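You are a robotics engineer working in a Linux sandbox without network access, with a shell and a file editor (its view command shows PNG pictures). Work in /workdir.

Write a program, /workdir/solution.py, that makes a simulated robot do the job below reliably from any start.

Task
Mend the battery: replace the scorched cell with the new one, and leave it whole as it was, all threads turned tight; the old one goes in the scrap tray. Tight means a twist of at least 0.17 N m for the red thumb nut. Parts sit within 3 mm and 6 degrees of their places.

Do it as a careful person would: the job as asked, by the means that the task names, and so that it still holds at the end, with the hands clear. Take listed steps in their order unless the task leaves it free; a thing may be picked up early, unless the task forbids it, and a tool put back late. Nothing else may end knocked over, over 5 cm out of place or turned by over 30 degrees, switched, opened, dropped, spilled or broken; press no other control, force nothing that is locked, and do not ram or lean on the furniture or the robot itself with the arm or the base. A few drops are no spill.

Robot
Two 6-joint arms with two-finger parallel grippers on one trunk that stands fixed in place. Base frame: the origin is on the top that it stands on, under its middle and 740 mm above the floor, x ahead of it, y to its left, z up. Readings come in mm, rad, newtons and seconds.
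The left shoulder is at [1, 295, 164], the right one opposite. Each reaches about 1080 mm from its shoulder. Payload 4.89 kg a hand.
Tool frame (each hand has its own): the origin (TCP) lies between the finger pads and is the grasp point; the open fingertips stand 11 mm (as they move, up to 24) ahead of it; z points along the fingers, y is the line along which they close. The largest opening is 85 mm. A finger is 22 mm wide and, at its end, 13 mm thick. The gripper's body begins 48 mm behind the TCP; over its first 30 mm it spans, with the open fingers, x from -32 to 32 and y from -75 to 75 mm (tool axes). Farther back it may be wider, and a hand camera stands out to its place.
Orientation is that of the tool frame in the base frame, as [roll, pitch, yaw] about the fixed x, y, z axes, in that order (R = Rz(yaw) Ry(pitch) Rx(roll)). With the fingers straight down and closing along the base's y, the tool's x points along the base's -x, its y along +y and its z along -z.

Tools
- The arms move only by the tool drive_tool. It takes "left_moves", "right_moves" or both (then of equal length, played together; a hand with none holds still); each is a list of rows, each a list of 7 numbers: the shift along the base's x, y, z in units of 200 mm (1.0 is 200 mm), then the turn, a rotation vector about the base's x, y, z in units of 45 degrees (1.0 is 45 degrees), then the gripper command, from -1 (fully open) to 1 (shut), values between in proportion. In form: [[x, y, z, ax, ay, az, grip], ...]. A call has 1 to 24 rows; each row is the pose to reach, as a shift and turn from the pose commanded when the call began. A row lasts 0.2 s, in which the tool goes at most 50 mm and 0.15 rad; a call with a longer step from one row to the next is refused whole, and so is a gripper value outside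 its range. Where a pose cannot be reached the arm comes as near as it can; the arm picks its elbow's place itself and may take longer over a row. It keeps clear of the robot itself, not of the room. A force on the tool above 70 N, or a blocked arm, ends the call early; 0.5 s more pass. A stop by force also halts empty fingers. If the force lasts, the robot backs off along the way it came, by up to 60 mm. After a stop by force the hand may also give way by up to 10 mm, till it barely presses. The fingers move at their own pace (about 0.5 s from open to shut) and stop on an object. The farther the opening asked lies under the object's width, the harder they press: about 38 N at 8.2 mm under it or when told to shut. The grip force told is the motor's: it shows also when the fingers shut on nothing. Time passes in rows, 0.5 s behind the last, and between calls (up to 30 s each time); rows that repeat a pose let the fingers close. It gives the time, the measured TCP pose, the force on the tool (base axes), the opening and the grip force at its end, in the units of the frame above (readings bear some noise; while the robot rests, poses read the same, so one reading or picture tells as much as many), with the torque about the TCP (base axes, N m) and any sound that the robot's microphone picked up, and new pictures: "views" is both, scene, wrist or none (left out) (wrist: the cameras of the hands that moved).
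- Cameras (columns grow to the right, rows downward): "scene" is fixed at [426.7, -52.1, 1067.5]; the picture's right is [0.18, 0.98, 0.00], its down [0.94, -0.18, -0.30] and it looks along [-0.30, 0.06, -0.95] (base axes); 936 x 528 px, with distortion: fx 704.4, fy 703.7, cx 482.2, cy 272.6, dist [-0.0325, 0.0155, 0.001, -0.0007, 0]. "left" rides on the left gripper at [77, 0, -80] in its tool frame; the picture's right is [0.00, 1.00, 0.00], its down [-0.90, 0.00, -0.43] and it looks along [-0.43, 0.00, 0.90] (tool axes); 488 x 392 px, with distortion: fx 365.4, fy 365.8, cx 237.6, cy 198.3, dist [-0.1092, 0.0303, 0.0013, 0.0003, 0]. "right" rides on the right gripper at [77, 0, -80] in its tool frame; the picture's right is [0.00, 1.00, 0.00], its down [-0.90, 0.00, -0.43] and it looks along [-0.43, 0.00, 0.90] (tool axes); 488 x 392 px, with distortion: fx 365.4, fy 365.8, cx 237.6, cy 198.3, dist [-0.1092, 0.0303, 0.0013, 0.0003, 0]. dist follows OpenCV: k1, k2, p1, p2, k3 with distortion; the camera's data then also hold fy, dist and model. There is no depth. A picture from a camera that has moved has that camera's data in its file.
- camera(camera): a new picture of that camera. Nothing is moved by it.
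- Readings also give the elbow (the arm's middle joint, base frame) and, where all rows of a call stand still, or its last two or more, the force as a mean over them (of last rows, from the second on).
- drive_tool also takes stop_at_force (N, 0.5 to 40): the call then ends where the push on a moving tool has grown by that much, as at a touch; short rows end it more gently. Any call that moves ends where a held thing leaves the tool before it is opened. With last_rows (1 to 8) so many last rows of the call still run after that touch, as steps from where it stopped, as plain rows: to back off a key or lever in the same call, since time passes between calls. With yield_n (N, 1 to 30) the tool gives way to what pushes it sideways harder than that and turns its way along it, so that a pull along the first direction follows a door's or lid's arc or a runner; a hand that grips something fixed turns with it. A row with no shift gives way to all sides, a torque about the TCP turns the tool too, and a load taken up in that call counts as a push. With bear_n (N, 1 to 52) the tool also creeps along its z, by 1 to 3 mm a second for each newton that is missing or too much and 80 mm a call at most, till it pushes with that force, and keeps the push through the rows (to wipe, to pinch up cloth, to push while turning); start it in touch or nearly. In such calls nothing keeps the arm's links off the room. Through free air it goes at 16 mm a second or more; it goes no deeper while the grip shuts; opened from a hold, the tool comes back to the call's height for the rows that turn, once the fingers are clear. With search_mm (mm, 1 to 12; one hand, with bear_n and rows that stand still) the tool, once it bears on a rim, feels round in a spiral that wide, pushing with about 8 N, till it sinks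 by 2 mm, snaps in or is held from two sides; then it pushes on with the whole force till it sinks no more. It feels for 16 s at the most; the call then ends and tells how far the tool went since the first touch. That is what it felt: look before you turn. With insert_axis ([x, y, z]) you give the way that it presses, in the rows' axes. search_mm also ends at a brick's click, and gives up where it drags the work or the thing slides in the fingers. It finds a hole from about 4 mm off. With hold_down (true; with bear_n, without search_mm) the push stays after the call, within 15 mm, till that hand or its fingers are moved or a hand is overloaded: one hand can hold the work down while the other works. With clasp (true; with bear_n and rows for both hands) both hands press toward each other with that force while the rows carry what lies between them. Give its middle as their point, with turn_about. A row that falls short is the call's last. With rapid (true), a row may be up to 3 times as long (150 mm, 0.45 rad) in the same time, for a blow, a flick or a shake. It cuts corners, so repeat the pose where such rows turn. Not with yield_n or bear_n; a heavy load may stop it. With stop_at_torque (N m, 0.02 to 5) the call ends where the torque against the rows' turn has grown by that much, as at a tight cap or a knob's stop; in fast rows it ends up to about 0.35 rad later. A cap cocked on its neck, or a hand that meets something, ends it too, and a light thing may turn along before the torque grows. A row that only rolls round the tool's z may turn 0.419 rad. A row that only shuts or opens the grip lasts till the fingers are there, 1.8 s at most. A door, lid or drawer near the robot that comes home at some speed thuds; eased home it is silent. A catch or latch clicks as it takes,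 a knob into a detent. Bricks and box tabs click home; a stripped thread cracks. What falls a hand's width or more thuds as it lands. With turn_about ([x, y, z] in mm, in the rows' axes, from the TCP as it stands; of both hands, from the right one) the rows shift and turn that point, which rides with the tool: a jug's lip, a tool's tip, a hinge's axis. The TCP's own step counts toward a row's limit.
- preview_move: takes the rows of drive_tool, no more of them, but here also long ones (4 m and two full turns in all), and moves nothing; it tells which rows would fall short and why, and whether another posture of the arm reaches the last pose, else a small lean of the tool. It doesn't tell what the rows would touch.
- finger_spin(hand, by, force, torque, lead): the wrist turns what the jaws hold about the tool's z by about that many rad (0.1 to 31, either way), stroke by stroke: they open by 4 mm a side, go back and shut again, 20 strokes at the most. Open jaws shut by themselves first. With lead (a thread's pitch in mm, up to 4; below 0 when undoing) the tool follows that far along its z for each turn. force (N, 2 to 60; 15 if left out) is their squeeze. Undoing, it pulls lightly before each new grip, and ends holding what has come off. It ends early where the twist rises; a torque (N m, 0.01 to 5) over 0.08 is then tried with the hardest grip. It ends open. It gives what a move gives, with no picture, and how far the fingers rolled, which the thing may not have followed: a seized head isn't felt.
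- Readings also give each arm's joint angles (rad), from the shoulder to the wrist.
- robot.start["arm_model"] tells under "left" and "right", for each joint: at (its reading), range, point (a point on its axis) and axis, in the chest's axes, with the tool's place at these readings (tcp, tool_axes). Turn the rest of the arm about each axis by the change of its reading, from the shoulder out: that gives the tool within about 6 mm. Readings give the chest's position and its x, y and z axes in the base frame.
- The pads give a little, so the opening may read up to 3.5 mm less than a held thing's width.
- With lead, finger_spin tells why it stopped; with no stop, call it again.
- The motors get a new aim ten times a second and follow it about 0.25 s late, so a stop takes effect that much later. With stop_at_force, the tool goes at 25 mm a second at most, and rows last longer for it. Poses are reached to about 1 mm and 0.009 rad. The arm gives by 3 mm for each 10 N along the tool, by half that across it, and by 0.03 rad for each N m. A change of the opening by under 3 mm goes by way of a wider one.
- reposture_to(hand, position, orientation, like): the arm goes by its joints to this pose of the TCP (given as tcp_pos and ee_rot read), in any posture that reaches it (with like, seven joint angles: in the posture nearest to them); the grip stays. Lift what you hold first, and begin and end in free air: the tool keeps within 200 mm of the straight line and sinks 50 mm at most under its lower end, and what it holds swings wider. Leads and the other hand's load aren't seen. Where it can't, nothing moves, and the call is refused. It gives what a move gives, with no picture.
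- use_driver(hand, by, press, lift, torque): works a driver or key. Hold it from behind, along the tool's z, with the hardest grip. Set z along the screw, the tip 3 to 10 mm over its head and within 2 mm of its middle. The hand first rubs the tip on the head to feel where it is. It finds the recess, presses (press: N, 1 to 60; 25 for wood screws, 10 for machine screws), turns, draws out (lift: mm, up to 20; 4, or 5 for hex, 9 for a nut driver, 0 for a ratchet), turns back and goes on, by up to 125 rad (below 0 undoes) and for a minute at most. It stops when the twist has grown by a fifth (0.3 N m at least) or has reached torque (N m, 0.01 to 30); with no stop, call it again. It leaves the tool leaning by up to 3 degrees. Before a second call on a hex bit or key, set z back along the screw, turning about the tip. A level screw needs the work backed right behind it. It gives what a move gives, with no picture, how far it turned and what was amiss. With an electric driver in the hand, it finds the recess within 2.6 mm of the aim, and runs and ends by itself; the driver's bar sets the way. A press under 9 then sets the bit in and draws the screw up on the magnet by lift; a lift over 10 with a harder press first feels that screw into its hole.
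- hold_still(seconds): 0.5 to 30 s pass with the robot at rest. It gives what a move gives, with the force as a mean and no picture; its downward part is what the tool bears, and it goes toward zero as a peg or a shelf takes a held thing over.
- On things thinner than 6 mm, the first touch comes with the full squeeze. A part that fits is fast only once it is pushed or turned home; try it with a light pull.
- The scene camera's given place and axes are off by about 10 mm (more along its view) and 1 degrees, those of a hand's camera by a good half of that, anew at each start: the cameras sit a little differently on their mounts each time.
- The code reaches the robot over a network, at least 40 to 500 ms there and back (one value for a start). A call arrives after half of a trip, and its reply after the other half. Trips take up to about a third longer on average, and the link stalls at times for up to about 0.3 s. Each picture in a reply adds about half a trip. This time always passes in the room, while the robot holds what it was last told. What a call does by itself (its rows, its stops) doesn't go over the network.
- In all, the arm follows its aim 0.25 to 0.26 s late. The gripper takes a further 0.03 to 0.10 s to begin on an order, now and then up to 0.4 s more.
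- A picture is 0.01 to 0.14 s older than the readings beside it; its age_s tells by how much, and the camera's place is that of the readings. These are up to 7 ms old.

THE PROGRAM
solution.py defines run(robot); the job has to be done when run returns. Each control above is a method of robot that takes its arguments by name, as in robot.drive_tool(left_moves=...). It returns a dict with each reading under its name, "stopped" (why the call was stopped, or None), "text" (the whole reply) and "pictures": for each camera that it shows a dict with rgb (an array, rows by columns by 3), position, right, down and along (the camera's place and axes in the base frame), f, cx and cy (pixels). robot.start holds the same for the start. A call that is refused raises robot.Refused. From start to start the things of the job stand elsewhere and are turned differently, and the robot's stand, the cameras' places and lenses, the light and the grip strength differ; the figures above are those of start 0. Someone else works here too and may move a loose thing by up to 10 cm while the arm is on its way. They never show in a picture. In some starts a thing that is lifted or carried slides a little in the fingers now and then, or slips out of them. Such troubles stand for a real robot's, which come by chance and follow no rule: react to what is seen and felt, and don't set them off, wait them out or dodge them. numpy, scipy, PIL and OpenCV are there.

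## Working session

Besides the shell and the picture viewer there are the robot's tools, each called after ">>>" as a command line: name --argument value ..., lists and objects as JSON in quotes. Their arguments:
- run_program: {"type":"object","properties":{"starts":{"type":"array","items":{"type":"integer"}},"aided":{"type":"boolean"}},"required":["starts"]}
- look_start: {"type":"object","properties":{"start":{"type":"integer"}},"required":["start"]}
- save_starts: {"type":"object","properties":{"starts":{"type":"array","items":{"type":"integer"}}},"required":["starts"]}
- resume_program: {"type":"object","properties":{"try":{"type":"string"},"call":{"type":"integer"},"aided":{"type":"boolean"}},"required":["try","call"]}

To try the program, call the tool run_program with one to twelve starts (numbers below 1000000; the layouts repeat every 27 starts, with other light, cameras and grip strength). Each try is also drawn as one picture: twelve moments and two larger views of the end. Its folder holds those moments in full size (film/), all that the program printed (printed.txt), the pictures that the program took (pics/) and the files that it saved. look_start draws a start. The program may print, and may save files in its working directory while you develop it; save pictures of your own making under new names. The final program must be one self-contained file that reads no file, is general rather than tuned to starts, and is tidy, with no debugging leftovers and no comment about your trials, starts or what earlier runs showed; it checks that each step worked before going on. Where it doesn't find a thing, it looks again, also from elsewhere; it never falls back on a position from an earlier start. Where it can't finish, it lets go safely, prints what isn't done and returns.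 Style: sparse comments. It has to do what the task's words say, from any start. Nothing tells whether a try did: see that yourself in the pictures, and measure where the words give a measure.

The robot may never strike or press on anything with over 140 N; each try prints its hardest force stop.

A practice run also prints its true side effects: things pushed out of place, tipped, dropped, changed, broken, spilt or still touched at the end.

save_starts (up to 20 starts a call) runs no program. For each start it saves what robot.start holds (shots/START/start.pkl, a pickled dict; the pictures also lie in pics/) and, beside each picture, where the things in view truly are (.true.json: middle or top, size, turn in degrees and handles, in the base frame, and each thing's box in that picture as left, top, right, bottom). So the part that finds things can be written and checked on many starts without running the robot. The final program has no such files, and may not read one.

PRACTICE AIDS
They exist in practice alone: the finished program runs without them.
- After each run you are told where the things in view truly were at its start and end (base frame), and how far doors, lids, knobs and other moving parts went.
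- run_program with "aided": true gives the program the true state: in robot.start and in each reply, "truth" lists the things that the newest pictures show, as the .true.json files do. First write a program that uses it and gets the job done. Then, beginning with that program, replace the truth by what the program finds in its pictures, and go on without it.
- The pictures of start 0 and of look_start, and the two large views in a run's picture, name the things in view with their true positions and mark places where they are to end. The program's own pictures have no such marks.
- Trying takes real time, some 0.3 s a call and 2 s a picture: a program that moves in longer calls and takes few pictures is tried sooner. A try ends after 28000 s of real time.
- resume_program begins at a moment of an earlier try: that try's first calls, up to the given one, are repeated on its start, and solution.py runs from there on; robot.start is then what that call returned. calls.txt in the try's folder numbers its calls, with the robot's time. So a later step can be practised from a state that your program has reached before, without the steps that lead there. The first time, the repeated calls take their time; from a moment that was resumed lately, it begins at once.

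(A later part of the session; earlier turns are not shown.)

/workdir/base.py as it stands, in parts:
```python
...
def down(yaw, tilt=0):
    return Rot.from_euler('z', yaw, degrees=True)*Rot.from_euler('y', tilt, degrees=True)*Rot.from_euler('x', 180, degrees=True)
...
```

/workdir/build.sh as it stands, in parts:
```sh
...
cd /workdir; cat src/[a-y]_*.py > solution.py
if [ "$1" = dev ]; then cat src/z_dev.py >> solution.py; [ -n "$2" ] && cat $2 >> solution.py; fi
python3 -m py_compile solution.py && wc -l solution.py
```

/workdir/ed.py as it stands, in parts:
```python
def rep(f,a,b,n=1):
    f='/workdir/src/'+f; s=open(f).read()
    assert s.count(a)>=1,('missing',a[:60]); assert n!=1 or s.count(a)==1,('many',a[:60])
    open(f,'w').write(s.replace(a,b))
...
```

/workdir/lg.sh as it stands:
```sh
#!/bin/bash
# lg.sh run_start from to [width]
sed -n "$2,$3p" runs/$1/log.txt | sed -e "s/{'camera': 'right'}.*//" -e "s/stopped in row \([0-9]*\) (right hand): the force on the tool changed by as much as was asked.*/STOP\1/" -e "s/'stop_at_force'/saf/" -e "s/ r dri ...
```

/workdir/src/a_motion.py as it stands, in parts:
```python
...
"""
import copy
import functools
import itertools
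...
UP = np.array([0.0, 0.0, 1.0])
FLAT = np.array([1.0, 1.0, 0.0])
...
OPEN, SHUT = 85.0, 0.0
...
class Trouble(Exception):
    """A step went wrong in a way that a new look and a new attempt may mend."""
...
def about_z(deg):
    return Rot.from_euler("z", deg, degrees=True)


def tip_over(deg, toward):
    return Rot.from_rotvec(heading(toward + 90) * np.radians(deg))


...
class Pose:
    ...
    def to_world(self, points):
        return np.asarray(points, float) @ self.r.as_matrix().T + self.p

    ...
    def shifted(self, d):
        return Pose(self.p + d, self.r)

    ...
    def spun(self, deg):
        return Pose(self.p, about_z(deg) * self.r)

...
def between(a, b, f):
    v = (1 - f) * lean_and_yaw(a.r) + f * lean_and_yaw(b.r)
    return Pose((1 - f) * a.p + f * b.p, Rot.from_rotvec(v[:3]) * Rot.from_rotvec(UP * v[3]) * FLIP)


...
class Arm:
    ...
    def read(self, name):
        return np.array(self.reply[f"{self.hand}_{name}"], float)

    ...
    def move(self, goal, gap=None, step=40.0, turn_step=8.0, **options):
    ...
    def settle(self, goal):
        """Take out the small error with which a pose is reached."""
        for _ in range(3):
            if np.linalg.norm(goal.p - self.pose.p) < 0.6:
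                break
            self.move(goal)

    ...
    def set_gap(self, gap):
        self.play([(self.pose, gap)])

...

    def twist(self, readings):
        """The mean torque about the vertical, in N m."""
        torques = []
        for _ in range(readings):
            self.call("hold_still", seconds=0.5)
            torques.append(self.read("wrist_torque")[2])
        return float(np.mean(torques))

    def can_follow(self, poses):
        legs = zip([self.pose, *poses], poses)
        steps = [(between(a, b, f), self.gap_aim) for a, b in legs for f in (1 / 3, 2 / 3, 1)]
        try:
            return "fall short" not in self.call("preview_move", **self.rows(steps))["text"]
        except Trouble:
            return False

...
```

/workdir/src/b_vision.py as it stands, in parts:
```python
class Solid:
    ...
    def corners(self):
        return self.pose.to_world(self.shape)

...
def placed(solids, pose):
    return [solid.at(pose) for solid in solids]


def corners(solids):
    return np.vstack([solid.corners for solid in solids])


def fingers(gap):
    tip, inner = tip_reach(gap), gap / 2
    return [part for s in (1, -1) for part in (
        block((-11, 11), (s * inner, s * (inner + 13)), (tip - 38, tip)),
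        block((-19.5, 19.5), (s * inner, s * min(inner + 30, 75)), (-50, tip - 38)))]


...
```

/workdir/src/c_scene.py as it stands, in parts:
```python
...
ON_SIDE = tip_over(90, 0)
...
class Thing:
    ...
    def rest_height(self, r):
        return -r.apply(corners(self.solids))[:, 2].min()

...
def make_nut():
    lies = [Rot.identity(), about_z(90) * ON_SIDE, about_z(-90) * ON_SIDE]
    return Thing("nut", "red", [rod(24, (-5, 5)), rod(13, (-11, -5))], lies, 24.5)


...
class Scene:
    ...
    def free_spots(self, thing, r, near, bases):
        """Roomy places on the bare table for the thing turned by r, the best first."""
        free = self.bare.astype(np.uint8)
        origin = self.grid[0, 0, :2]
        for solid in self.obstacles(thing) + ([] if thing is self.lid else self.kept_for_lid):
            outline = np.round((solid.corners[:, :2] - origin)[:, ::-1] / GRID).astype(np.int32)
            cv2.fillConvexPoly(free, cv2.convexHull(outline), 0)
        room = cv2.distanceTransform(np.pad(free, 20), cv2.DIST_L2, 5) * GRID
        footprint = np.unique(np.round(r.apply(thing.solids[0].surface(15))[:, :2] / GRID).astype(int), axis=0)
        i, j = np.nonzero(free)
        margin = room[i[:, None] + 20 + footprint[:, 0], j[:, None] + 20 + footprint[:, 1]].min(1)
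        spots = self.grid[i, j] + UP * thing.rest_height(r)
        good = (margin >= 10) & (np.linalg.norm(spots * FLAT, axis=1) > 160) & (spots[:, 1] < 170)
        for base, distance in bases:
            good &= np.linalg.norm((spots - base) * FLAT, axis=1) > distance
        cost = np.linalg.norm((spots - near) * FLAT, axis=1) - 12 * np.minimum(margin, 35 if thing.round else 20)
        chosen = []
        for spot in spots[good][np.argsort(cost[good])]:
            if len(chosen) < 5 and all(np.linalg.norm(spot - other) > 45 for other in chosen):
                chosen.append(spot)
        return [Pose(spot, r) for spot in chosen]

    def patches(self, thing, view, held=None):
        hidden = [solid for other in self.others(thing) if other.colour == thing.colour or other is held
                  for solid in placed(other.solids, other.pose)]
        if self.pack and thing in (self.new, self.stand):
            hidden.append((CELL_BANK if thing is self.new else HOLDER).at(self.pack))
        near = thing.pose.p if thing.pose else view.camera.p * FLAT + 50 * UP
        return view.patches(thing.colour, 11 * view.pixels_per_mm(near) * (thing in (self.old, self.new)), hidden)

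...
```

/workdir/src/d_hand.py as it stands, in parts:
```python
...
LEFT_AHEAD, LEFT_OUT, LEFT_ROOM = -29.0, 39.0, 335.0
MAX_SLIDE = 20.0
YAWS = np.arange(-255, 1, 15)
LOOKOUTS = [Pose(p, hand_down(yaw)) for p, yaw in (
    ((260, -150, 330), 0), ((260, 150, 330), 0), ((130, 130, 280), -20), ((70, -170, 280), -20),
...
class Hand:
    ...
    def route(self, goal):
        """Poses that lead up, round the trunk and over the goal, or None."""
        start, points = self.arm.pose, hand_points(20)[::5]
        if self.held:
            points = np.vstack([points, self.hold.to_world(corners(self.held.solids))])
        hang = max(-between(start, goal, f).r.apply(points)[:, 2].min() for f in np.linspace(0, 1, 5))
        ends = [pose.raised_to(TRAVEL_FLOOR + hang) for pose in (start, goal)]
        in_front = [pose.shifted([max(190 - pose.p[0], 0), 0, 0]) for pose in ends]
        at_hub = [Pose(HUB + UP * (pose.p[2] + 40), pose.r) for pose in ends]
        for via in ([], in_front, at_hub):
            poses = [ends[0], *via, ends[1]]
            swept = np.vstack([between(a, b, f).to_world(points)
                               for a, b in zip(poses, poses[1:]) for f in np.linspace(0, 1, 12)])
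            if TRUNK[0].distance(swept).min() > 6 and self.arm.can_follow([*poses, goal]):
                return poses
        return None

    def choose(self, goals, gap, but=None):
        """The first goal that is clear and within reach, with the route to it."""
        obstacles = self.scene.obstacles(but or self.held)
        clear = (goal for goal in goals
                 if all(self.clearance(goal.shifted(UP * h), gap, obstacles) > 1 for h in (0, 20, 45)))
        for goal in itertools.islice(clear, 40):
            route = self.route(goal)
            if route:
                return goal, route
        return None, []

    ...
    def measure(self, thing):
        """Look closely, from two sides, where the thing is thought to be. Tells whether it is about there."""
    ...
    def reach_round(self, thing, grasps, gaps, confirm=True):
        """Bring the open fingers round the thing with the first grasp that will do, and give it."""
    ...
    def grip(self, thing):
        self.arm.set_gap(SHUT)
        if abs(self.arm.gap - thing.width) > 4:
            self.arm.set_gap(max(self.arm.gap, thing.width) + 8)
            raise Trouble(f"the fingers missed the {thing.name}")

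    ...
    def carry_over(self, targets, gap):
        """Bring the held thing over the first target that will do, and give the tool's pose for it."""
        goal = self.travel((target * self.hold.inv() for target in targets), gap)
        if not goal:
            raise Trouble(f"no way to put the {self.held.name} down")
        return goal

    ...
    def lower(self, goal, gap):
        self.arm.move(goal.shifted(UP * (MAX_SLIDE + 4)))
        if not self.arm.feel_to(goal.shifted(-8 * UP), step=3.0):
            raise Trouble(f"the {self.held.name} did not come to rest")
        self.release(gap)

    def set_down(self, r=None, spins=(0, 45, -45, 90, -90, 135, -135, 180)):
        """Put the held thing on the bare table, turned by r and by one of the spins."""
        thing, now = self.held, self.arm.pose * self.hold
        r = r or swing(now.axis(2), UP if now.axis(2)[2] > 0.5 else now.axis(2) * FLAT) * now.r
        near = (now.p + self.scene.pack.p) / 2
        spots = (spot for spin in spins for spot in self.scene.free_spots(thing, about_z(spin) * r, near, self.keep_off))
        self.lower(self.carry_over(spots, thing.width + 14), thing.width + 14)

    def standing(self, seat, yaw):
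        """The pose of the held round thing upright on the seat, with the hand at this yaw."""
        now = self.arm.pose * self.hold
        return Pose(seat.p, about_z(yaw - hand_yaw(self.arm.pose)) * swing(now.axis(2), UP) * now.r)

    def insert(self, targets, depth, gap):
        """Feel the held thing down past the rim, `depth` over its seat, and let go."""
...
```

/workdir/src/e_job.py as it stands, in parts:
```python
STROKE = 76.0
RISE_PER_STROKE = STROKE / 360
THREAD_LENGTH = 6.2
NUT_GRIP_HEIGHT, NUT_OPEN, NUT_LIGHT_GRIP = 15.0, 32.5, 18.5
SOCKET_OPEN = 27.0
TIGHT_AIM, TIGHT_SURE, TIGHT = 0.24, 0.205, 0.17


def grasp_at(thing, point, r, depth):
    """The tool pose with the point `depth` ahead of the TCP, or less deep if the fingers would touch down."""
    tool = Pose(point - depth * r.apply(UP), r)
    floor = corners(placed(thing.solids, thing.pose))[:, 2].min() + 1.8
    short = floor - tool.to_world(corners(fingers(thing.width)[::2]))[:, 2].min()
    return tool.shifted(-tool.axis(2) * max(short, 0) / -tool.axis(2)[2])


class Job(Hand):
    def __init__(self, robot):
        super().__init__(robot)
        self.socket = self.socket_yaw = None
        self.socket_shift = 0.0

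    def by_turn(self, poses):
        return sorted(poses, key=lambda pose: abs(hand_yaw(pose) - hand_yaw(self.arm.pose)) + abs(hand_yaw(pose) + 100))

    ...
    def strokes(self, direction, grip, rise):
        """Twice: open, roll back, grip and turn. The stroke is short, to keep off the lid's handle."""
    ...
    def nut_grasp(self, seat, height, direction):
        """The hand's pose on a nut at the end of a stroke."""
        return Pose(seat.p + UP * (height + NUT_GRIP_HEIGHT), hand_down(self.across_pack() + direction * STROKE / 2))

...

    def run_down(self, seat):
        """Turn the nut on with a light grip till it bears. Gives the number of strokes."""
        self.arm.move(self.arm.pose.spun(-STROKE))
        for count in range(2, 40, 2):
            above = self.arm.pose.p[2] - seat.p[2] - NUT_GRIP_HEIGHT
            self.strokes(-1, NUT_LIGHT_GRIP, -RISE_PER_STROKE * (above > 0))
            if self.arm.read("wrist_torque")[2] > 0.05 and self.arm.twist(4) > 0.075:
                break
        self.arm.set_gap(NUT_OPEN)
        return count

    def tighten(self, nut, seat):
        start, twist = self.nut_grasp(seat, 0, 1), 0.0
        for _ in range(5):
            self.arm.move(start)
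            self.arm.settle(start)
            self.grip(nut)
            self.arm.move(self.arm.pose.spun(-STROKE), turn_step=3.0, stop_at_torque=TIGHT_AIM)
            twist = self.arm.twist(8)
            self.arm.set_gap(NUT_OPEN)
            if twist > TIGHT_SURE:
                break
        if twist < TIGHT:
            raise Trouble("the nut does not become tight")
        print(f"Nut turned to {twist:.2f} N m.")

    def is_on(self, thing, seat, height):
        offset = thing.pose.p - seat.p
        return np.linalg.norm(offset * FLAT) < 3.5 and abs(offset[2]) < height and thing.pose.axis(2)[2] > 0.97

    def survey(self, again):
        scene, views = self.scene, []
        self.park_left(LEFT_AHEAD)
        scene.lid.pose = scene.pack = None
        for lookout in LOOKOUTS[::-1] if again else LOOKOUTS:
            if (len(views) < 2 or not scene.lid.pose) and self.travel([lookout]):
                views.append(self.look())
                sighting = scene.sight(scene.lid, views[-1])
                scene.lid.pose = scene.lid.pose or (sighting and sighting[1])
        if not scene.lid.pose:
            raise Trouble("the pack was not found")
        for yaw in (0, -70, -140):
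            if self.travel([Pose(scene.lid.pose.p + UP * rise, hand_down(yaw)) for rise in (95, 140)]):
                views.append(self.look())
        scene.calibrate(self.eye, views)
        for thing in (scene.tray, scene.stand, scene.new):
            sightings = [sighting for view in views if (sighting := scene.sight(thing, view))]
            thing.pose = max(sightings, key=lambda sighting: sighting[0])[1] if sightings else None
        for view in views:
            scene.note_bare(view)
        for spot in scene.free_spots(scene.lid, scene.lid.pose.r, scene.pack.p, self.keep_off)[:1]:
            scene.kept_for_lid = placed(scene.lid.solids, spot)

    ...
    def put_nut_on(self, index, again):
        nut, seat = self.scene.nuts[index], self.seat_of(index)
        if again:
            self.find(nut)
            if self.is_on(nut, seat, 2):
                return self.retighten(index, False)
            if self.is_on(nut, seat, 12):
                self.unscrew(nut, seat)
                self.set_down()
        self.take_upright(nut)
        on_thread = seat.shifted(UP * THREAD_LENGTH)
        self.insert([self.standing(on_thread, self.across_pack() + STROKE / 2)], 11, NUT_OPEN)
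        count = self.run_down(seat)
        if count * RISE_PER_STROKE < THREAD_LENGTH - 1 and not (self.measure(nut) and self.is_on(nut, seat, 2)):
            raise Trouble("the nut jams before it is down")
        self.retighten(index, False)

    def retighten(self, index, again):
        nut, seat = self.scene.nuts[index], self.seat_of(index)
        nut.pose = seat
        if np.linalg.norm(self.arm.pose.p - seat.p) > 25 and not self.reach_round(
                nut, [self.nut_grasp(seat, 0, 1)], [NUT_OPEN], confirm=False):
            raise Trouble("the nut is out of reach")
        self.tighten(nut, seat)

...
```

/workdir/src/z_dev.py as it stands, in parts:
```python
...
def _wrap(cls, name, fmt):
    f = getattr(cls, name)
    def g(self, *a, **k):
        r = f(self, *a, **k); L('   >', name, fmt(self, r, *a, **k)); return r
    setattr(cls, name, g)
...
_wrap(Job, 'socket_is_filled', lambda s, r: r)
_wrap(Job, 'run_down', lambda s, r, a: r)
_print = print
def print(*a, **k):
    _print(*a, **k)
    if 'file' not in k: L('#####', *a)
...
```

```bash
cd /workdir
python3 - <<'E'
from ed import *
between('e_job.py','    def run_down','    def is_on','''    def run_down(self, seat):
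        """Turn the nut on with a grip so light that it slips once the nut bears."""
        start = self.nut_grasp(seat, THREAD_LENGTH, -1)
        self.arm.move(start)
        self.arm.settle(start)
        for _ in range(round(THREAD_LENGTH / RISE_PER_STROKE / 2)):
            self.strokes(-1, NUT_LIGHT_GRIP, -RISE_PER_STROKE)
            if self.arm.gap < NUT_LIGHT_GRIP + 1.2:
                break
        self.arm.set_gap(NUT_OPEN)

    def tighten(self, nut, seat):
        """Turn on in small steps with the hardest grip, till the nut holds enough twist."""
        start, peaks = self.nut_grasp(seat, 0, 1), [0.0]
        while len(peaks) < 9 and peaks[-1] < TIGHT_AIM and min(peaks[-2:]) < TIGHT_AT_SLIP:
            self.arm.move(start)
            self.arm.settle(start)
            self.grip(nut)
            twists, turned, peak = [0.0] * 4, 0.0, 0.0
            while turned < STROKE - 3 and peak < TIGHT_AIM:
                step = min(4.0 if max(twists[-2:]) > 0.06 else 8.0, STROKE - turned)
                self.arm.move(self.arm.pose.spun(-step), turn_step=8.5)
                twists.append(self.arm.read("wrist_torque")[2])
                turned, peak = turned + step, max(peak, np.mean(twists[-4:]))
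            self.arm.set_gap(NUT_OPEN)
            peaks.append(peak)
        if peaks[-1] < TIGHT_AT_SLIP:
            raise Trouble("the nut does not become tight")
        print(f"The nut holds {peaks[-1]:.2f} N m.")

''')
rep('e_job.py','TIGHT_AIM, TIGHT_SURE, TIGHT = 0.24, 0.205, 0.17','TIGHT_AIM, TIGHT_AT_SLIP = 0.22, 0.185')
rep('e_job.py','15.0, 32.5, 18.5','15.0, 32.5, 20.8')
rep('e_job.py','''        count = self.run_down(seat)
        if count * RISE_PER_STROKE < THREAD_LENGTH - 1 and not (self.measure(nut) and self.is_on(nut, seat, 2)):
            raise Trouble("the nut jams before it is down")
''','''        self.run_down(seat)
        nut.pose = seat
        if not (self.measure(nut) and self.is_on(nut, seat, 2)):
            raise Trouble("the nut has not run down")
''')
rep('e_job.py','''        if np.linalg.norm(self.arm.pose.p - seat.p) > 25 and not self.reach_round(
                nut, [self.nut_grasp(seat, 0, 1)], [NUT_OPEN], confirm=False):
''','''        if not self.reach_round(nut, [self.nut_grasp(seat, 0, 1)], [NUT_OPEN], confirm=False):
''')
between('e_job.py','def grasp_at','class Job','''def grasp_at(thing, point, r, depth):
    """The tool pose with the point `depth` ahead of the TCP, raised if the fingers would touch down."""
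    tool = Pose(point - depth * r.apply(UP), r)
    floor = corners(placed(thing.solids, thing.pose))[:, 2].min() + 1.8
    return tool.shifted(UP * max(floor - tool.to_world(corners(fingers(thing.width)[::2]))[:, 2].min(), 0))


''')
between('a_motion.py','    def twist','    def can_follow','')
rep('c_scene.py','''    lies = [Rot.identity(), about_z(90) * ON_SIDE, about_z(-90) * ON_SIDE]
''','''    lies = [Rot.identity(), *(about_z(side) * tip_over(tilt, 0) for side in (90, -90) for tilt in (47.5, 90))]
''')
rep('c_scene.py','"""Roomy places on the bare table for the thing turned by r, the best first."""','"""Roomy places on the bare table for the thing turned by r, as (cost, pose), the best first."""')
between('c_scene.py','        cost = np.linalg.norm((spots - near)','    def patches','''        cost = np.linalg.norm((spots - near) * FLAT, axis=1) - 8 * np.minimum(margin, 30 if thing.round else 20)
        if thing.round:
            table_edge = np.percentile(self.grid[self.bare][:, 0], 99)
            cost += (1 if thing in self.nuts else 3) * np.maximum(spots[:, 0] + 110 - table_edge, 0)
        chosen = []
        for k in sorted(np.flatnonzero(good), key=cost.__getitem__):
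            if len(chosen) < 10 and all(np.linalg.norm(spots[k] - pose.p) > 30 for _, pose in chosen):
                chosen.append((cost[k], Pose(spots[k], r)))
        return chosen

''')
between('d_hand.py','        spots = (spot for spin','    def standing','''        spots = [(cost + 0.6 * abs(spin), pose) for spin in spins
                 for cost, pose in self.scene.free_spots(thing, about_z(spin) * r, near, self.keep_off)]
        targets = [pose for _, pose in sorted(spots, key=lambda spot: spot[0])]
        self.lower(self.carry_over(targets, thing.width + 14), thing.width + 14)

''')
rep('e_job.py','for spot in scene.free_spots(','for _, spot in scene.free_spots(')
rep('d_hand.py','self.arm.can_follow([*poses, goal])','self.arm.can_follow([*poses, goal, goal.shifted(REACH_MARGIN)])')
rep('d_hand.py','MAX_SLIDE = 20.0\n','MAX_SLIDE = 20.0\nREACH_MARGIN = np.array([-3.0, 0.0, -8.0])\n')
rep('d_hand.py','itertools.islice(clear, 40)','itertools.islice(clear, 90)')
rep('d_hand.py','''            self.arm.set_gap(SHUT)
            if self.arm.gap < thing.width - 6:''','''            with contextlib.suppress(Trouble):
                self.arm.set_gap(SHUT)
            if self.arm.gap < thing.width - 6:''')
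rep('a_motion.py','import copy\n','import contextlib\nimport copy\n')
rep('z_dev.py',"_wrap(Job, 'run_down', lambda s, r, a: r)\n","")
E
./build.sh dev; cat > /tmp/c.py <<'E'
import sys; sys.path.insert(0,'/workdir')
from dev import *
r=about_z(90)*tip_over(47.5,0); n=make_nut(); print(n.rest_height(r), r.apply(UP), sorted(r.apply(corners(n.solids))[:,2])[:1], [r.apply(s.corners)[:,2].min() for s in n.solids])
E
python3 /tmp/c.py; nproc; free -g | head -2
```

```text
1407 solution.py
12.225279079799789 [0.   0.74 0.68] [np.float64(-12.225279079799789)] [np.float64(-12.225279079799789), np.float64(-12.223794973038068)]
2
               total        used        free      shared  buff/cache   available
Mem:               3           0           3           0           0           3
```

>>> run_program --starts '[2,5,7,8,11,13,18,25]' --aided true

```text
start 2: the program ran to its end; ended at 465 s after 237 calls; force stops 0; side effects: none; picture: runs/016_start2/film.png
truly, at the start (base frame, mm): green cell middle [154.0, -128.0, 45.0], turned 90.0 degrees; green cell middle [154.0, -104.0, 45.0], turned 90.0 degrees; green cell middle [154.0, -80.0, 45.0], turned 90.0 degrees; green cell middle [154.0, -56.0, 45.0], turned 90.0 degrees; new cell middle [154.0, 53.0, 9.0], turned 1.0 degrees; orange pack lid middle [130.0, -80.0, 91.0], turned 90.0 degrees; red thumb nut middle [130.0, -120.0, 92.0], turned 90.0 degrees; red thumb nut middle [130.0, -40.0, 92.0], turned 90.0 degrees; scorched cell middle [154.0, -32.0, 45.0], turned 90.0 degrees; scrap tray top [30.0, 169.0, 4.0], turned 110.0 degrees
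truly, at the end (base frame, mm): green cell middle [155.0, -129.0, 45.0], turned 90.0 degrees; green cell middle [154.0, -105.0, 45.0], turned 90.0 degrees; green cell middle [154.0, -81.0, 45.0], turned 90.0 degrees; green cell middle [153.0, -56.0, 45.0], turned 91.0 degrees; new cell middle [245.0, 25.0, 33.0], turned 13.0 degrees; green cell middle [106.0, -129.0, 45.0], turned 90.0 degrees; green cell middle [106.0, -105.0, 45.0], turned 90.0 degrees; green cell middle [106.0, -81.0, 45.0], turned 91.0 degrees; green cell middle [105.0, -57.0, 45.0], turned 92.0 degrees; green cell middle [105.0, -33.0, 45.0], turned 92.0 degrees; orange pack lid middle [260.0, -82.0, 14.0], turned 90.0 degrees; red thumb nut middle [245.0, -185.0, 8.0], turned 31.0 degrees; red thumb nut middle [184.0, 46.0, 8.0], turned -39.0 degrees; scorched cell middle [153.0, -32.0, 45.0], turned 91.0 degrees; scrap tray top [30.0, 169.0, 4.0], turned 110.0 degrees; cell holder middle [130.0, -81.0, 54.0], turned 91.0 degrees
Done: find the pack.
Trouble: no way to put the new cell down.
Done: get the new cell ready.
Done: take the first nut off.
Done: take the second nut off.
Done: take the lid off.
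Trouble: no scorched cell stands out.
Trouble: no scorched cell stands out.
Trouble: no scorched cell stands out.
Trouble: no scorched cell stands out.
Trouble: no scorched cell stands out.
Trouble: no scorched cell stands out.
Stopped, as the step failed again and again. Not done: find the scorched cell; put the scorched cell in the scrap tray; put the new cell in; put the lid on; screw the first nut tight; screw the second nut tight; check the first nut again; withdraw the hand.

start 5: the program ran to its end; ended at 860 s after 456 calls; force stops 0; side effects: none; picture: runs/016_start5/film.png
truly, at the start (base frame, mm): green cell middle [154.0, -128.0, 45.0], turned 90.0 degrees; green cell middle [154.0, -104.0, 45.0], turned 90.0 degrees; green cell middle [154.0, -80.0, 45.0], turned 90.0 degrees; green cell middle [154.0, -56.0, 45.0], turned 90.0 degrees; new cell middle [203.0, -44.0, 39.0], turned -31.0 degrees; green cell middle [106.0, -56.0, 45.0], turned 90.0 degrees; green cell middle [106.0, -32.0, 45.0], turned 90.0 degrees; orange pack lid middle [130.0, -80.0, 91.0], turned 90.0 degrees; red thumb nut middle [130.0, -120.0, 92.0], turned 90.0 degrees; red thumb nut middle [130.0, -40.0, 92.0], turned 90.0 degrees; scorched cell middle [154.0, -32.0, 45.0], turned 90.0 degrees; scrap tray top [10.0, 146.0, 4.0], turned 103.0 degrees
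truly, at the end (base frame, mm): green cell middle [153.0, -129.0, 45.0], turned 90.0 degrees; green cell middle [154.0, -105.0, 45.0], turned 89.0 degrees; green cell middle [154.0, -80.0, 45.0], turned 88.0 degrees; green cell middle [155.0, -56.0, 45.0], turned 89.0 degrees; new cell middle [155.0, -32.0, 45.0], turned -73.0 degrees; green cell middle [106.0, -55.0, 45.0], turned 90.0 degrees; green cell middle [106.0, -31.0, 45.0], turned 90.0 degrees; orange pack lid middle [130.0, -79.0, 91.0], turned 88.0 degrees; red thumb nut middle [129.0, -120.0, 92.0], turned 16.0 degrees; red thumb nut middle [131.0, -40.0, 92.0], turned 51.0 degrees; scorched cell middle [24.0, 170.0, 37.0], turned 131.0 degrees; scrap tray top [10.0, 146.0, 4.0], turned 103.0 degrees; cell holder middle [130.0, -80.0, 54.0], turned 89.0 degrees
Done: find the pack.
Done: get the new cell ready.
Done: take the first nut off.
Done: take the second nut off.
Done: take the lid off.
Done: find the scorched cell.
Done: put the scorched cell in the scrap tray.
Done: put the new cell in.
Done: put the lid on.
The nut holds 0.24 N m.
Done: screw the first nut tight.
The nut holds 0.28 N m.
Done: screw the second nut tight.
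The nut holds 0.23 N m.
Done: check the first nut again.
Done: withdraw the hand.

start 7: the program ran to its end; ended at 1010 s after 450 calls; force stops 0; side effects: none; picture: runs/016_start7/film.png
truly, at the start (base frame, mm): green cell middle [154.0, -128.0, 45.0], turned 90.0 degrees; green cell middle [154.0, -104.0, 45.0], turned 90.0 degrees; green cell middle [154.0, -80.0, 45.0], turned 90.0 degrees; green cell middle [154.0, -56.0, 45.0], turned 90.0 degrees; new cell middle [238.0, -108.0, 9.0], turned 86.0 degrees; green cell middle [106.0, -56.0, 45.0], turned 90.0 degrees; green cell middle [106.0, -32.0, 45.0], turned 90.0 degrees; orange pack lid middle [130.0, -80.0, 91.0], turned 90.0 degrees; red thumb nut middle [130.0, -120.0, 92.0], turned 90.0 degrees; red thumb nut middle [130.0, -40.0, 92.0], turned 90.0 degrees; scorched cell middle [154.0, -32.0, 45.0], turned 90.0 degrees; scrap tray top [106.0, 175.0, 4.0], turned 118.0 degrees
truly, at the end (base frame, mm): green cell middle [153.0, -129.0, 45.0], turned 89.0 degrees; green cell middle [154.0, -105.0, 45.0], turned 89.0 degrees; green cell middle [154.0, -80.0, 45.0], turned 89.0 degrees; green cell middle [154.0, -56.0, 45.0], turned 89.0 degrees; new cell middle [155.0, -32.0, 45.0], turned -123.0 degrees; green cell middle [106.0, -56.0, 45.0], turned 89.0 degrees; green cell middle [106.0, -32.0, 45.0], turned 89.0 degrees; orange pack lid middle [130.0, -80.0, 91.0], turned 89.0 degrees; red thumb nut middle [129.0, -120.0, 92.0], turned 7.0 degrees; red thumb nut middle [131.0, -40.0, 92.0], turned 33.0 degrees; scorched cell middle [106.0, 174.0, 37.0], turned 127.0 degrees; scrap tray top [106.0, 175.0, 4.0], turned 118.0 degrees; cell holder middle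 [130.0, -80.0, 54.0], turned 89.0 degrees; scrap tray middle [106.0, 175.0, 15.0], turned 118.0 degrees
Done: find the pack.
Done: get the new cell ready.
Done: take the first nut off.
Done: take the second nut off.
Done: take the lid off.
Done: find the scorched cell.
Done: put the scorched cell in the scrap tray.
Done: put the new cell in.
Done: put the lid on.
The nut holds 0.30 N m.
Done: screw the first nut tight.
The nut holds 0.23 N m.
Done: screw the second nut tight.
The nut holds 0.31 N m.
Done: check the first nut again.
Done: withdraw the hand.

start 8: the program ran to its end; ended at 877 s after 429 calls; force stops 0; side effects: none; picture: runs/016_start8/film.png
truly, at the start (base frame, mm): green cell middle [104.0, -178.0, 45.0], turned 90.0 degrees; green cell middle [104.0, -154.0, 45.0], turned 90.0 degrees; green cell middle [104.0, -130.0, 45.0], turned 90.0 degrees; green cell middle [104.0, -106.0, 45.0], turned 90.0 degrees; new cell middle [193.0, -223.0, 9.0], turned 92.0 degrees; green cell middle [56.0, -106.0, 45.0], turned 90.0 degrees; green cell middle [56.0, -82.0, 45.0], turned 90.0 degrees; orange pack lid middle [80.0, -130.0, 91.0], turned 90.0 degrees; red thumb nut middle [80.0, -170.0, 92.0], turned 90.0 degrees; red thumb nut middle [80.0, -90.0, 92.0], turned 90.0 degrees; scorched cell middle [104.0, -82.0, 45.0], turned 90.0 degrees; scrap tray top [107.0, 141.0, 4.0], turned 109.0 degrees
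truly, at the end (base frame, mm): green cell middle [103.0, -179.0, 45.0], turned 89.0 degrees; green cell middle [104.0, -155.0, 45.0], turned 90.0 degrees; green cell middle [104.0, -131.0, 45.0], turned 90.0 degrees; green cell middle [104.0, -107.0, 45.0], turned 89.0 degrees; new cell middle [105.0, -82.0, 45.0], turned 153.0 degrees; green cell middle [56.0, -106.0, 45.0], turned 89.0 degrees; green cell middle [56.0, -82.0, 45.0], turned 89.0 degrees; orange pack lid middle [80.0, -130.0, 91.0], turned 89.0 degrees; red thumb nut middle [79.0, -170.0, 92.0], turned 6.0 degrees; red thumb nut middle [81.0, -90.0, 92.0], turned 12.0 degrees; scorched cell middle [107.0, 140.0, 37.0], turned 132.0 degrees; scrap tray top [107.0, 141.0, 4.0], turned 109.0 degrees; cell holder middle [80.0, -130.0, 54.0], turned 89.0 degrees; scrap tray middle [107.0, 141.0, 15.0], turned 109.0 degrees
Done: find the pack.
Done: get the new cell ready.
Done: take the first nut off.
Done: take the second nut off.
Done: take the lid off.
Done: find the scorched cell.
Done: put the scorched cell in the scrap tray.
Done: put the new cell in.
Done: put the lid on.
The nut holds 0.24 N m.
Done: screw the first nut tight.
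The nut holds 0.31 N m.
Done: screw the second nut tight.
The nut holds 0.23 N m.
Done: check the first nut again.
Done: withdraw the hand.

start 11: the program ran to its end; ended at 619 s after 366 calls; force stops 0; side effects: bp nut0 is still touched; picture: runs/016_start11/film.png
truly, at the start (base frame, mm): green cell middle [154.0, -28.0, 45.0], turned 90.0 degrees; green cell middle [154.0, -4.0, 45.0], turned 90.0 degrees; green cell middle [154.0, 20.0, 45.0], turned 90.0 degrees; green cell middle [154.0, 44.0, 45.0], turned 90.0 degrees; new cell middle [276.0, 199.0, 33.0], turned 13.0 degrees; green cell middle [106.0, -28.0, 45.0], turned 90.0 degrees; green cell middle [106.0, -4.0, 45.0], turned 90.0 degrees; orange pack lid middle [130.0, 20.0, 91.0], turned 90.0 degrees; red thumb nut middle [130.0, -20.0, 92.0], turned 90.0 degrees; red thumb nut middle [130.0, 60.0, 92.0], turned 90.0 degrees; scorched cell middle [154.0, 68.0, 45.0], turned 90.0 degrees; scrap tray top [26.0, 235.0, 4.0], turned 89.0 degrees; green sample tube middle [245.0, 563.0, 42.0], turned 90.0 degrees; purple sample tube middle [245.0, 619.0, 42.0], turned 90.0 degrees; red sample tube middle [245.0, 675.0, 42.0], turned 90.0 degrees; blue sample tube middle [245.0, 731.0, 42.0], turned 90.0 degrees
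truly, at the end (base frame, mm): green cell middle [155.0, -28.0, 45.0], turned 90.0 degrees; green cell middle [155.0, -4.0, 45.0], turned 89.0 degrees; green cell middle [155.0, 20.0, 45.0], turned 90.0 degrees; green cell middle [155.0, 45.0, 45.0], turned 93.0 degrees; new cell middle [155.0, 69.0, 45.0], turned -51.0 degrees; green cell middle [107.0, -28.0, 45.0], turned 90.0 degrees; green cell middle [107.0, -4.0, 45.0], turned 90.0 degrees; orange pack lid middle [132.0, 20.0, 91.0], turned 90.0 degrees; red thumb nut middle [270.0, -79.0, 281.0], turned -50.0 degrees; red thumb nut middle [179.0, -120.0, 8.0], turned 12.0 degrees; scorched cell middle [27.0, 233.0, 37.0], turned 131.0 degrees; scrap tray top [26.0, 235.0, 4.0], turned 89.0 degrees; cell holder middle [131.0, 20.0, 54.0], turned 90.0 degrees
Done: find the pack.
Done: get the new cell ready.
Done: take the first nut off.
Done: take the second nut off.
Done: take the lid off.
Done: find the scorched cell.
Done: put the scorched cell in the scrap tray.
Done: put the new cell in.
Done: put the lid on.
Trouble: no way to put the nut down.
Trouble: no way to put the nut down.
Trouble: no way to put the nut down.
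Trouble: no way to put the nut down.
Trouble: no way to put the nut down.
Trouble: no way to put the nut down.
Trouble: no way to put the nut down.
Stopped, as the step failed again and again. Not done: screw the first nut tight; screw the second nut tight; check the first nut again; withdraw the hand.

start 13: the program ran to its end; ended at 1003 s after 447 calls; force stops 0; side effects: none; picture: runs/016_start13/film.png
truly, at the start (base frame, mm): green cell middle [154.0, -28.0, 45.0], turned 90.0 degrees; green cell middle [154.0, -4.0, 45.0], turned 90.0 degrees; green cell middle [154.0, 20.0, 45.0], turned 90.0 degrees; green cell middle [154.0, 44.0, 45.0], turned 90.0 degrees; new cell middle [206.0, 261.0, 33.0], turned 40.0 degrees; green cell middle [106.0, -28.0, 45.0], turned 90.0 degrees; green cell middle [106.0, -4.0, 45.0], turned 90.0 degrees; orange pack lid middle [130.0, 20.0, 91.0], turned 90.0 degrees; red thumb nut middle [130.0, -20.0, 92.0], turned 90.0 degrees; red thumb nut middle [130.0, 60.0, 92.0], turned 90.0 degrees; scorched cell middle [154.0, 68.0, 45.0], turned 90.0 degrees; scrap tray top [71.0, 223.0, 4.0], turned 75.0 degrees; green sample tube middle [245.0, 563.0, 42.0], turned 90.0 degrees; purple sample tube middle [245.0, 619.0, 42.0], turned 90.0 degrees; red sample tube middle [245.0, 675.0, 42.0], turned 90.0 degrees
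truly, at the end (base frame, mm): green cell middle [153.0, -29.0, 45.0], turned 90.0 degrees; green cell middle [154.0, -5.0, 45.0], turned 89.0 degrees; green cell middle [154.0, 19.0, 45.0], turned 88.0 degrees; green cell middle [155.0, 43.0, 45.0], turned 90.0 degrees; new cell middle [155.0, 67.0, 45.0], turned 14.0 degrees; green cell middle [105.0, -28.0, 45.0], turned 89.0 degrees; green cell middle [105.0, -4.0, 45.0], turned 90.0 degrees; orange pack lid middle [130.0, 20.0, 91.0], turned 89.0 degrees; red thumb nut middle [129.0, -20.0, 92.0], turned -20.0 degrees; red thumb nut middle [131.0, 60.0, 92.0], turned -21.0 degrees; scorched cell middle [70.0, 223.0, 37.0], turned 130.0 degrees; scrap tray top [71.0, 223.0, 4.0], turned 75.0 degrees; cell holder middle [130.0, 20.0, 54.0], turned 89.0 degrees
Done: find the pack.
Done: get the new cell ready.
Done: take the first nut off.
Done: take the second nut off.
Done: take the lid off.
Done: find the scorched cell.
Trouble: the scorched cell is not in the tray.
Done: put the scorched cell in the scrap tray.
Done: put the new cell in.
Done: put the lid on.
The nut holds 0.28 N m.
Done: screw the first nut tight.
The nut holds 0.25 N m.
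Done: screw the second nut tight.
The nut holds 0.23 N m.
Done: check the first nut again.
Done: withdraw the hand.

start 18: the program ran to its end; ended at 166 s after 153 calls; force stops 1, the hardest at 76 N; side effects: none; picture: runs/016_start18/film.png
truly, at the start (base frame, mm): green cell middle [154.0, -28.0, 45.0], turned 90.0 degrees; green cell middle [154.0, -4.0, 45.0], turned 90.0 degrees; green cell middle [154.0, 20.0, 45.0], turned 90.0 degrees; green cell middle [154.0, 44.0, 45.0], turned 90.0 degrees; new cell middle [175.0, 153.0, 9.0], turned 2.0 degrees; orange pack lid middle [130.0, 20.0, 91.0], turned 90.0 degrees; red thumb nut middle [130.0, -20.0, 92.0], turned 90.0 degrees; red thumb nut middle [130.0, 60.0, 92.0], turned 90.0 degrees; scorched cell middle [154.0, 68.0, 45.0], turned 90.0 degrees; scrap tray top [73.0, 221.0, 4.0], turned 87.0 degrees; green sample tube middle [245.0, 563.0, 42.0], turned 90.0 degrees; purple sample tube middle [245.0, 619.0, 42.0], turned 90.0 degrees; red sample tube middle [245.0, 675.0, 42.0], turned 90.0 degrees; cell holder middle [130.0, 20.0, 54.0], turned 90.0 degrees
truly, at the end (base frame, mm): green cell middle [154.0, -27.0, 45.0], turned 90.0 degrees; green cell middle [154.0, -3.0, 45.0], turned 90.0 degrees; green cell middle [154.0, 21.0, 45.0], turned 90.0 degrees; green cell middle [154.0, 45.0, 45.0], turned 90.0 degrees; new cell middle [150.0, -144.0, 9.0], turned 2.0 degrees; green cell middle [106.0, -27.0, 45.0], turned 90.0 degrees; orange pack lid middle [130.0, 21.0, 91.0], turned 90.0 degrees; red thumb nut middle [130.0, -19.0, 92.0], turned 89.0 degrees; red thumb nut middle [130.0, 61.0, 92.0], turned 90.0 degrees; scorched cell middle [154.0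, 69.0, 45.0], turned 90.0 degrees; scrap tray top [73.0, 221.0, 4.0], turned 87.0 degrees; cell holder middle [130.0, 21.0, 54.0], turned 90.0 degrees
Done: find the pack.
Trouble: no way to put the new cell down.
Trouble: the fingers met something at the new cell.
Trouble: the fingers met something at the new cell.
Trouble: the fingers met something at the new cell.
Trouble: the fingers met something at the new cell.
Trouble: the fingers met something at the new cell.
Stopped, as the step failed again and again. Not done: get the new cell ready; take the first nut off; take the second nut off; take the lid off; find the scorched cell; put the scorched cell in the scrap tray; put the new cell in; put the lid on; screw the first nut tight; screw the second nut tight; check the first nut again; withdraw the hand.

start 25: the program ran to its end; ended at 401 s after 166 calls; force stops 0; side effects: none; picture: runs/016_start25/film.png
truly, at the start (base frame, mm): green cell middle [104.0, -178.0, 45.0], turned 90.0 degrees; green cell middle [104.0, -154.0, 45.0], turned 90.0 degrees; green cell middle [104.0, -130.0, 45.0], turned 90.0 degrees; green cell middle [104.0, -106.0, 45.0], turned 90.0 degrees; new cell middle [-21.0, -182.0, 33.0], turned -67.0 degrees; green cell middle [56.0, -106.0, 45.0], turned 90.0 degrees; green cell middle [56.0, -82.0, 45.0], turned 90.0 degrees; orange pack lid middle [80.0, -130.0, 91.0], turned 90.0 degrees; red thumb nut middle [80.0, -170.0, 92.0], turned 90.0 degrees; red thumb nut middle [80.0, -90.0, 92.0], turned 90.0 degrees; scorched cell middle [104.0, -82.0, 45.0], turned 90.0 degrees; scrap tray top [87.0, 142.0, 4.0], turned 78.0 degrees
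truly, at the end (base frame, mm): green cell middle [105.0, -178.0, 45.0], turned 89.0 degrees; green cell middle [105.0, -154.0, 45.0], turned 89.0 degrees; green cell middle [105.0, -130.0, 45.0], turned 90.0 degrees; green cell middle [105.0, -106.0, 45.0], turned 90.0 degrees; new cell middle [-21.0, -182.0, 33.0], turned -67.0 degrees; green cell middle [57.0, -179.0, 45.0], turned 91.0 degrees; green cell middle [56.0, -155.0, 45.0], turned 90.0 degrees; green cell middle [56.0, -130.0, 45.0], turned 90.0 degrees; green cell middle [56.0, -106.0, 45.0], turned 91.0 degrees; green cell middle [56.0, -82.0, 45.0], turned 91.0 degrees; orange pack lid middle [216.0, -127.0, 14.0], turned 90.0 degrees; red thumb nut middle [195.0, -28.0, 8.0], turned 8.0 degrees; red thumb nut middle [231.0, 19.0, 8.0], turned 10.0 degrees; scorched cell middle [105.0, -82.0, 45.0], turned 90.0 degrees; scrap tray top [87.0, 142.0, 4.0], turned 78.0 degrees; cell holder middle [81.0, -130.0, 54.0], turned 90.0 degrees
Done: find the pack.
Done: get the new cell ready.
Done: take the first nut off.
Done: take the second nut off.
Done: take the lid off.
Trouble: no scorched cell stands out.
Trouble: no scorched cell stands out.
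Trouble: no scorched cell stands out.
Trouble: no scorched cell stands out.
Trouble: no scorched cell stands out.
Trouble: no scorched cell stands out.
Stopped, as the step failed again and again. Not done: find the scorched cell; put the scorched cell in the scrap tray; put the new cell in; put the lid on; screw the first nut tight; screw the second nut tight; check the first nut again; withdraw the hand.
```

```bash
cd /workdir; ./lg.sh 016_start18 26 140 260 | grep -vE "^ *[0-9.]+ [0-9]+ r (camer|hold)" | awk '/preview/{c++; if(c>3) next} {print}' | head -75
```

```text
 23.3 > sight (new cell, None)
 23.3 > sight (new cell, (0.95, [175.1 153.1 9. ] z[-0.03 1. 0. ] yaw 90))
 23.3 > sight (new cell, (0.78, [175.6 146.9 9. ] z[-0.03 1. 0. ] yaw 135))
 23.3 > sight (new cell, (0.73, [175.3 152.2 9. ] z[-0.03 1. 0. ] yaw 0))
 23.3 > sight (new cell, (0.71, [175.4 165.1 9. ] z[-0.02 1. 0. ] yaw 90))
 23.3 ##### Done: find the pack.
 26.5 19 [174.6 154.5 144.1] yaw -150 lean 0.2 gap 85.0 F [0.4 0.6 -0.1] Tz -0.01 
 26.5 > sight (new cell, (0.93, [175.3 153.1 9. ] z[-0.03 1. 0. ] yaw 135))
 29.4 22 [175.6 152.3 146.1] yaw -90 lean 0.3 gap 85.0 F [-0.1 -0.7 -0.3] Tz 0.04 
 29.4 > sight (new cell, (0.93, [174.8 153.3 9. ] z[-0.03 1. -0. ] yaw 0))
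 29.4 > locate (new cell, True, [175. 153.2 9. ] z[-0.03 1. 0. ] yaw 135, TRUE, [([175.0, 153.0, 9.0], 2.0, 90)])
 29.4 24 preview right hand would fall short: row 6, 7 (row 6: the arm would meet the other arm; short by 1.0 mm and 0.105 rad; no clear posture reaches the last pose from here; it does with the tool turned by [-0.192
 29.4 25 preview right hand would fall short: row 11, 12, 13 (row 11: the arm would meet the other arm; short by 6.0 mm and 0.0 rad; no clear posture reaches the last pose from here; it does with the tool turned by [-
 29.4 26 preview right hand would fall short: row 12, 13 (row 12: the arm would meet the other arm; short by 18.0 mm and 0.0 rad; no clear posture reaches the last pose from here; it does with the tool turned by [-0.1
 33.4 37 [175.2 159.4 144.5] yaw -88 lean 35.2 gap 34.6 F [0.2 0.7 0. ] Tz 0.00 
 35.0 38 [173.1 161.5 51.2] yaw -88 lean 34.9 gap 34.6 F [-0.3 -0.3 -0.5] Tz 0.00 
 35.7 39 [175.3 159.7 51.3] yaw -88 lean 34.8 gap 34.6 F [0.1 0.1 0. ] Tz 0.04 
 36.5 40 [175. 159.6 51.3] yaw -88 lean 35.1 gap 34.6 F [-0.8 -0.6 -0.3] Tz -0.03 
 36.5 > refit (new cell, [175.5 153.1 9. ] z[-0.03 1. 0. ] yaw 135, was, [175. 153.2 9. ] z[-0.03 1. 0. ] yaw 135, tool-d, [0.1 -0.5 0. ], TRUE, [([175.0, 153.0, 9.0], 2.0, 90)])
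 38.8 42 {saf: 4.5} [176. 158.7 27.7] yaw -88 lean 35.1 gap 34.6 F [0.4 -0.3 -0.1] Tz 0.02 
 39.6 43 [174.2 160.2 27.9] yaw -88 lean 35.1 gap 34.6 F [0.4 0.6 0.4] Tz 0.01 
 40.3 44 [175.2 160.6 29.1] yaw -88 lean 34.7 gap 34.6 F [-0.6 -0.1 0. ] Tz -0.01 
 41.1 45 [174.6 159.3 27.8] yaw -89 lean 35.1 gap 34.6 F [-0.5 -0.6 0.1] Tz -0.02 
 42.1 46 [174.6 159.3 27.9] yaw -89 lean 35.1 gap 17.9 F [0. -0.3 -0.1] Tz 0.04 
 43.7 47 {saf: 8.0} [174.3 159.2 29.5] yaw -89 lean 35.1 gap 17.9 F [-0.5 0.3 -0.3] Tz 0.00 
 46.7 49 {saf: 4.5} [174.7 159.8 35.5] yaw -89 lean 35.1 gap 17.9 F [-0.9 -0.7 -0.4] Tz 0.02 
 46.7 ##### Trouble: no way to put the new cell down.
 48.6 50 [174.6 159.7 35.3] yaw -89 lean 35.1 gap 17.9 F [-0.6 0.2 -0.6] Tz 0.03 
 51.2 51 {saf: 5.0} [174. 159.9 63.4] yaw -89 lean 35.1 gap 17.9 F [-0.7 -0.1 -1.3] Tz -0.01 
 53.1 53 [174.7 160.2 147.8] yaw -89 lean 35.1 gap 17.9 F [0.2 -0.9 0.2] Tz 0.01 
 55.7 54 [150. -138.3 143.4] yaw -89 lean 35.1 gap 17.9 F [0. 1.2 -0.5] Tz 0.01 
 55.7 > carry_over (new cell, SLIDE, [-0.2 0.2 0.6], (2.0, 90))
 57.4 56 [149.6 -138.3 52.6] yaw -89 lean 34.9 gap 17.9 F [0. 0.3 -0.1] Tz 0.05 
 59.1 57 {saf: 3.0} [149.7 -138.2 45.1] yaw -89 lean 34.9 gap 17.9 F [0.7 0. 0.4] Tz 0.00 STOP6
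 60.1 58 {saf: 3.0} [149.7 -138.1 44.7] yaw -89 lean 34.7 gap 17.9 F [0.2 -0.5 -0.3] Tz 0.01 STOP2
 61.0 59 [149.7 -138.1 44.6] yaw -89 lean 34.7 gap 32.3 F [0.3 -0.8 -0.2] Tz -0.02 
 62.9 61 [149.4 -138.5 145.6] yaw -89 lean 34.5 gap 32.3 F [0.1 1. 0.8] Tz -0.03 
 64.8 62 [149.7 -144.5 144.1] yaw -90 lean 0.3 gap 85.2 F [-0.1 -0.6 0.3] Tz -0.03 
 64.8 > sight (new cell, (0.96, [150.1 -142.7 9. ] z[-0.02 1. 0. ] yaw 108))
 67.8 65 [150.3 -143.1 145.1] yaw -30 lean 0.4 gap 85.2 F [-0.6 0.8 0.1] Tz 0.00 
 67.8 > sight (new cell, (0.95, [149.9 -144.5 9. ] z[-0.03 1. 0. ] yaw 108))
 67.8 > locate (new cell, True, [150. -144. 9.] z[-0.03 1. 0. ] yaw 108, TRUE, [([150.0, -144.0, 9.0], 2.0, 90)])
 69.0 68 [150. -143.3 148. ] yaw -30 lean 0.4 gap 85.2 F [-1.1 -0.4 -0.7] Tz 0.00 
 72.6 69 [150.6 -145.4 147.7] yaw -88 lean 45.0 gap 34.4 F [-0.2 0.8 -0.8] Tz -0.01 
 74.2 70 [149.3 -144.2 54.8] yaw -89 lean 42.0 gap 34.4 F [-0.3 -3.8 15.1] Tz 0.06 
 74.9 71 [150.7 -143.8 53.7] yaw -88 lean 41.9 gap 34.4 F [-1.6 -8.9 29.2] Tz 0.09 
 75.8 72 [150.3 -144.8 53. ] yaw -88 lean 42.1 gap 34.4 F [0.8 -12. 44.9] Tz -0.07 
 76.6 73 [150.5 -145.1 52.5] yaw -88 lean 42.2 gap 34.4 F [-0.1 -15. 55. ] Tz 0.03 
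 76.6 > refit (new cell, [150. -144.3 9. ] z[-0.03 1. 0. ] yaw 108, was, [150. -144. 9.] z[-0.03 1. 0. ] yaw 108, tool-d, [0.2 0. 0.2], TRUE, [([150.0, -144.0, 9.0], 2.0, 90)])
 77.7 75 {saf: 4.5} [149. -148.2 47.8] yaw -89 lean 41.1 gap 34.4 F [0.4 3.3 -3.6] Tz -0.02 stopped in row 2 (right hand): the force on the tool passed its limit at 76 N (the readings are from after the stop); the commanded pose is now the measured one stops s
 78.6 76 {saf: 4.5} [149.6 -147.6 47.7] yaw -89 lean 41.3 gap 34.4 F [-0.9 -1.3 1.8] Tz -0.01 STOP2
 78.6 ##### Trouble: the fingers met something at the new cell.
 81.2 77 {saf: 5.0} [149.1 -147.4 74.7] yaw -89 lean 42.0 gap 34.4 F [-0.6 0.6 -0.4] Tz 0.03 stops so far: 1, the hardest at 76 N
 82.8 79 [148.2 -147.5 146. ] yaw -89 lean 41.9 gap 34.4 F [-0.8 0.4 0.4] Tz 0.03 stops so far: 1, the hardest at 76 N
 85.0 80 [151.1 -144.4 144.5] yaw -90 lean 0.2 gap 85.2 F [0.2 0.1 0.4] Tz -0.03 stops so far: 1, the hardest at 76 N
 85.0 > sight (new cell, (0.96, [150.2 -143.5 9. ] z[-0.02 1. 0. ] yaw 0))
 87.8 83 [150.8 -143.9 145.2] yaw -150 lean 0.3 gap 85.2 F [-0.3 -0.1 0. ] Tz -0.04 stops so far: 1, the hardest at 76 N
 87.8 > sight (new cell, (0.96, [150.2 -144.4 9. ] z[-0.02 1. 0. ] yaw 0))
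 87.8 > locate (new cell, True, [150.2 -144.1 9. ] z[-0.02 1. 0. ] yaw 0, TRUE, [([150.0, -144.0, 9.0], 2.0, 90)])
 89.0 86 [150.9 -143.9 147.4] yaw -150 lean 0.3 gap 85.2 F [0.4 -0.8 0.5] Tz -0.02 stops so far: 1, the hardest at 76 N
 92.8 87 [149.1 -145.3 146.3] yaw -89 lean 44.8 gap 33.9 F [0. 0. 0.2] Tz 0.00 stops so far: 1, the hardest at 76 N
 94.3 88 [150.8 -145.9 53.7] yaw -89 lean 42.8 gap 33.9 F [1.6 -2.2 9. ] Tz -0.11 stops so far: 1, the hardest at 76 N
 95.1 89 [151.2 -145.7 52.8] yaw -89 lean 42.5 gap 33.9 F [-0.9 -7.7 22.7] Tz -0.16 stops so far: 1, the hardest at 76 N
 95.9 90 [151.1 -145.5 52.3] yaw -89 lean 42.3 gap 33.9 F [2.9 -16.5 38.1] Tz -0.47 stops so far: 1, the hardest at 76 N
 96.6 91 [151.1 -145.7 52.8] yaw -89 lean 42.6 gap 33.9 F [2.7 -20.8 46. ] Tz -0.33 stops so far: 1, the hardest at 76 N
 96.6 > refit (new cell, [150.1 -144.3 9. ] z[-0.03 1. -0. ] yaw 0, was, [150.2 -144.1 9. ] z[-0.02 1. 0. ] yaw 0, tool-d, [0.2 0.1 0.1], TRUE, [([150.0, -144.0, 9.0], 2.0, 90)])
 97.8 93 {saf: 4.5} [150.8 -145.4 52.7] yaw -89 lean 41.2 gap 33.9 F [-1.4 0.7 -0.5] Tz 0.05 STOP2
 98.8 94 {saf: 4.5} [151.4 -145.8 52.7] yaw -89 lean 42.4 gap 33.9 F [0.7 -0.6 1.7] Tz -0.03 STOP2
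 98.8 ##### Trouble: the fingers met something at the new cell.
 101.3 95 {saf: 5.0} [152.1 -145.2 81.2] yaw -89 lean 42.6 gap 33.9 F [0.2 0.3 0.1] Tz 0.00 stops so far: 1, the hardest at 76 N
 102.9 97 [151.1 -145.6 143.7] yaw -89 lean 42.6 gap 33.9 F [0.7 -0.6 0. ] Tz -0.01 stops so far: 1, the hardest at 76 N
 105.1 98 [150.2 -143.7 145.4] yaw -90 lean 0.1 gap 85.1 F [0.1 -0.7 -0.7] Tz 0.00 stops so far: 1, the hardest at 76 N
 105.1 > sight (new cell, (0.94, [150.2 -143.8 9. ] z[-0.03 1. 0. ] yaw 45))
 108.0 101 [150.6 -144. 144.8] yaw -30 lean 0.5 gap 85.1 F [0.7 0. -0.3] Tz 0.03 stops so far: 1, the hardest at 76 N
 108.0 > sight (new cell, (0.95, [150. -144.3 9. ] z[-0.03 1. -0. ] yaw 0))
```

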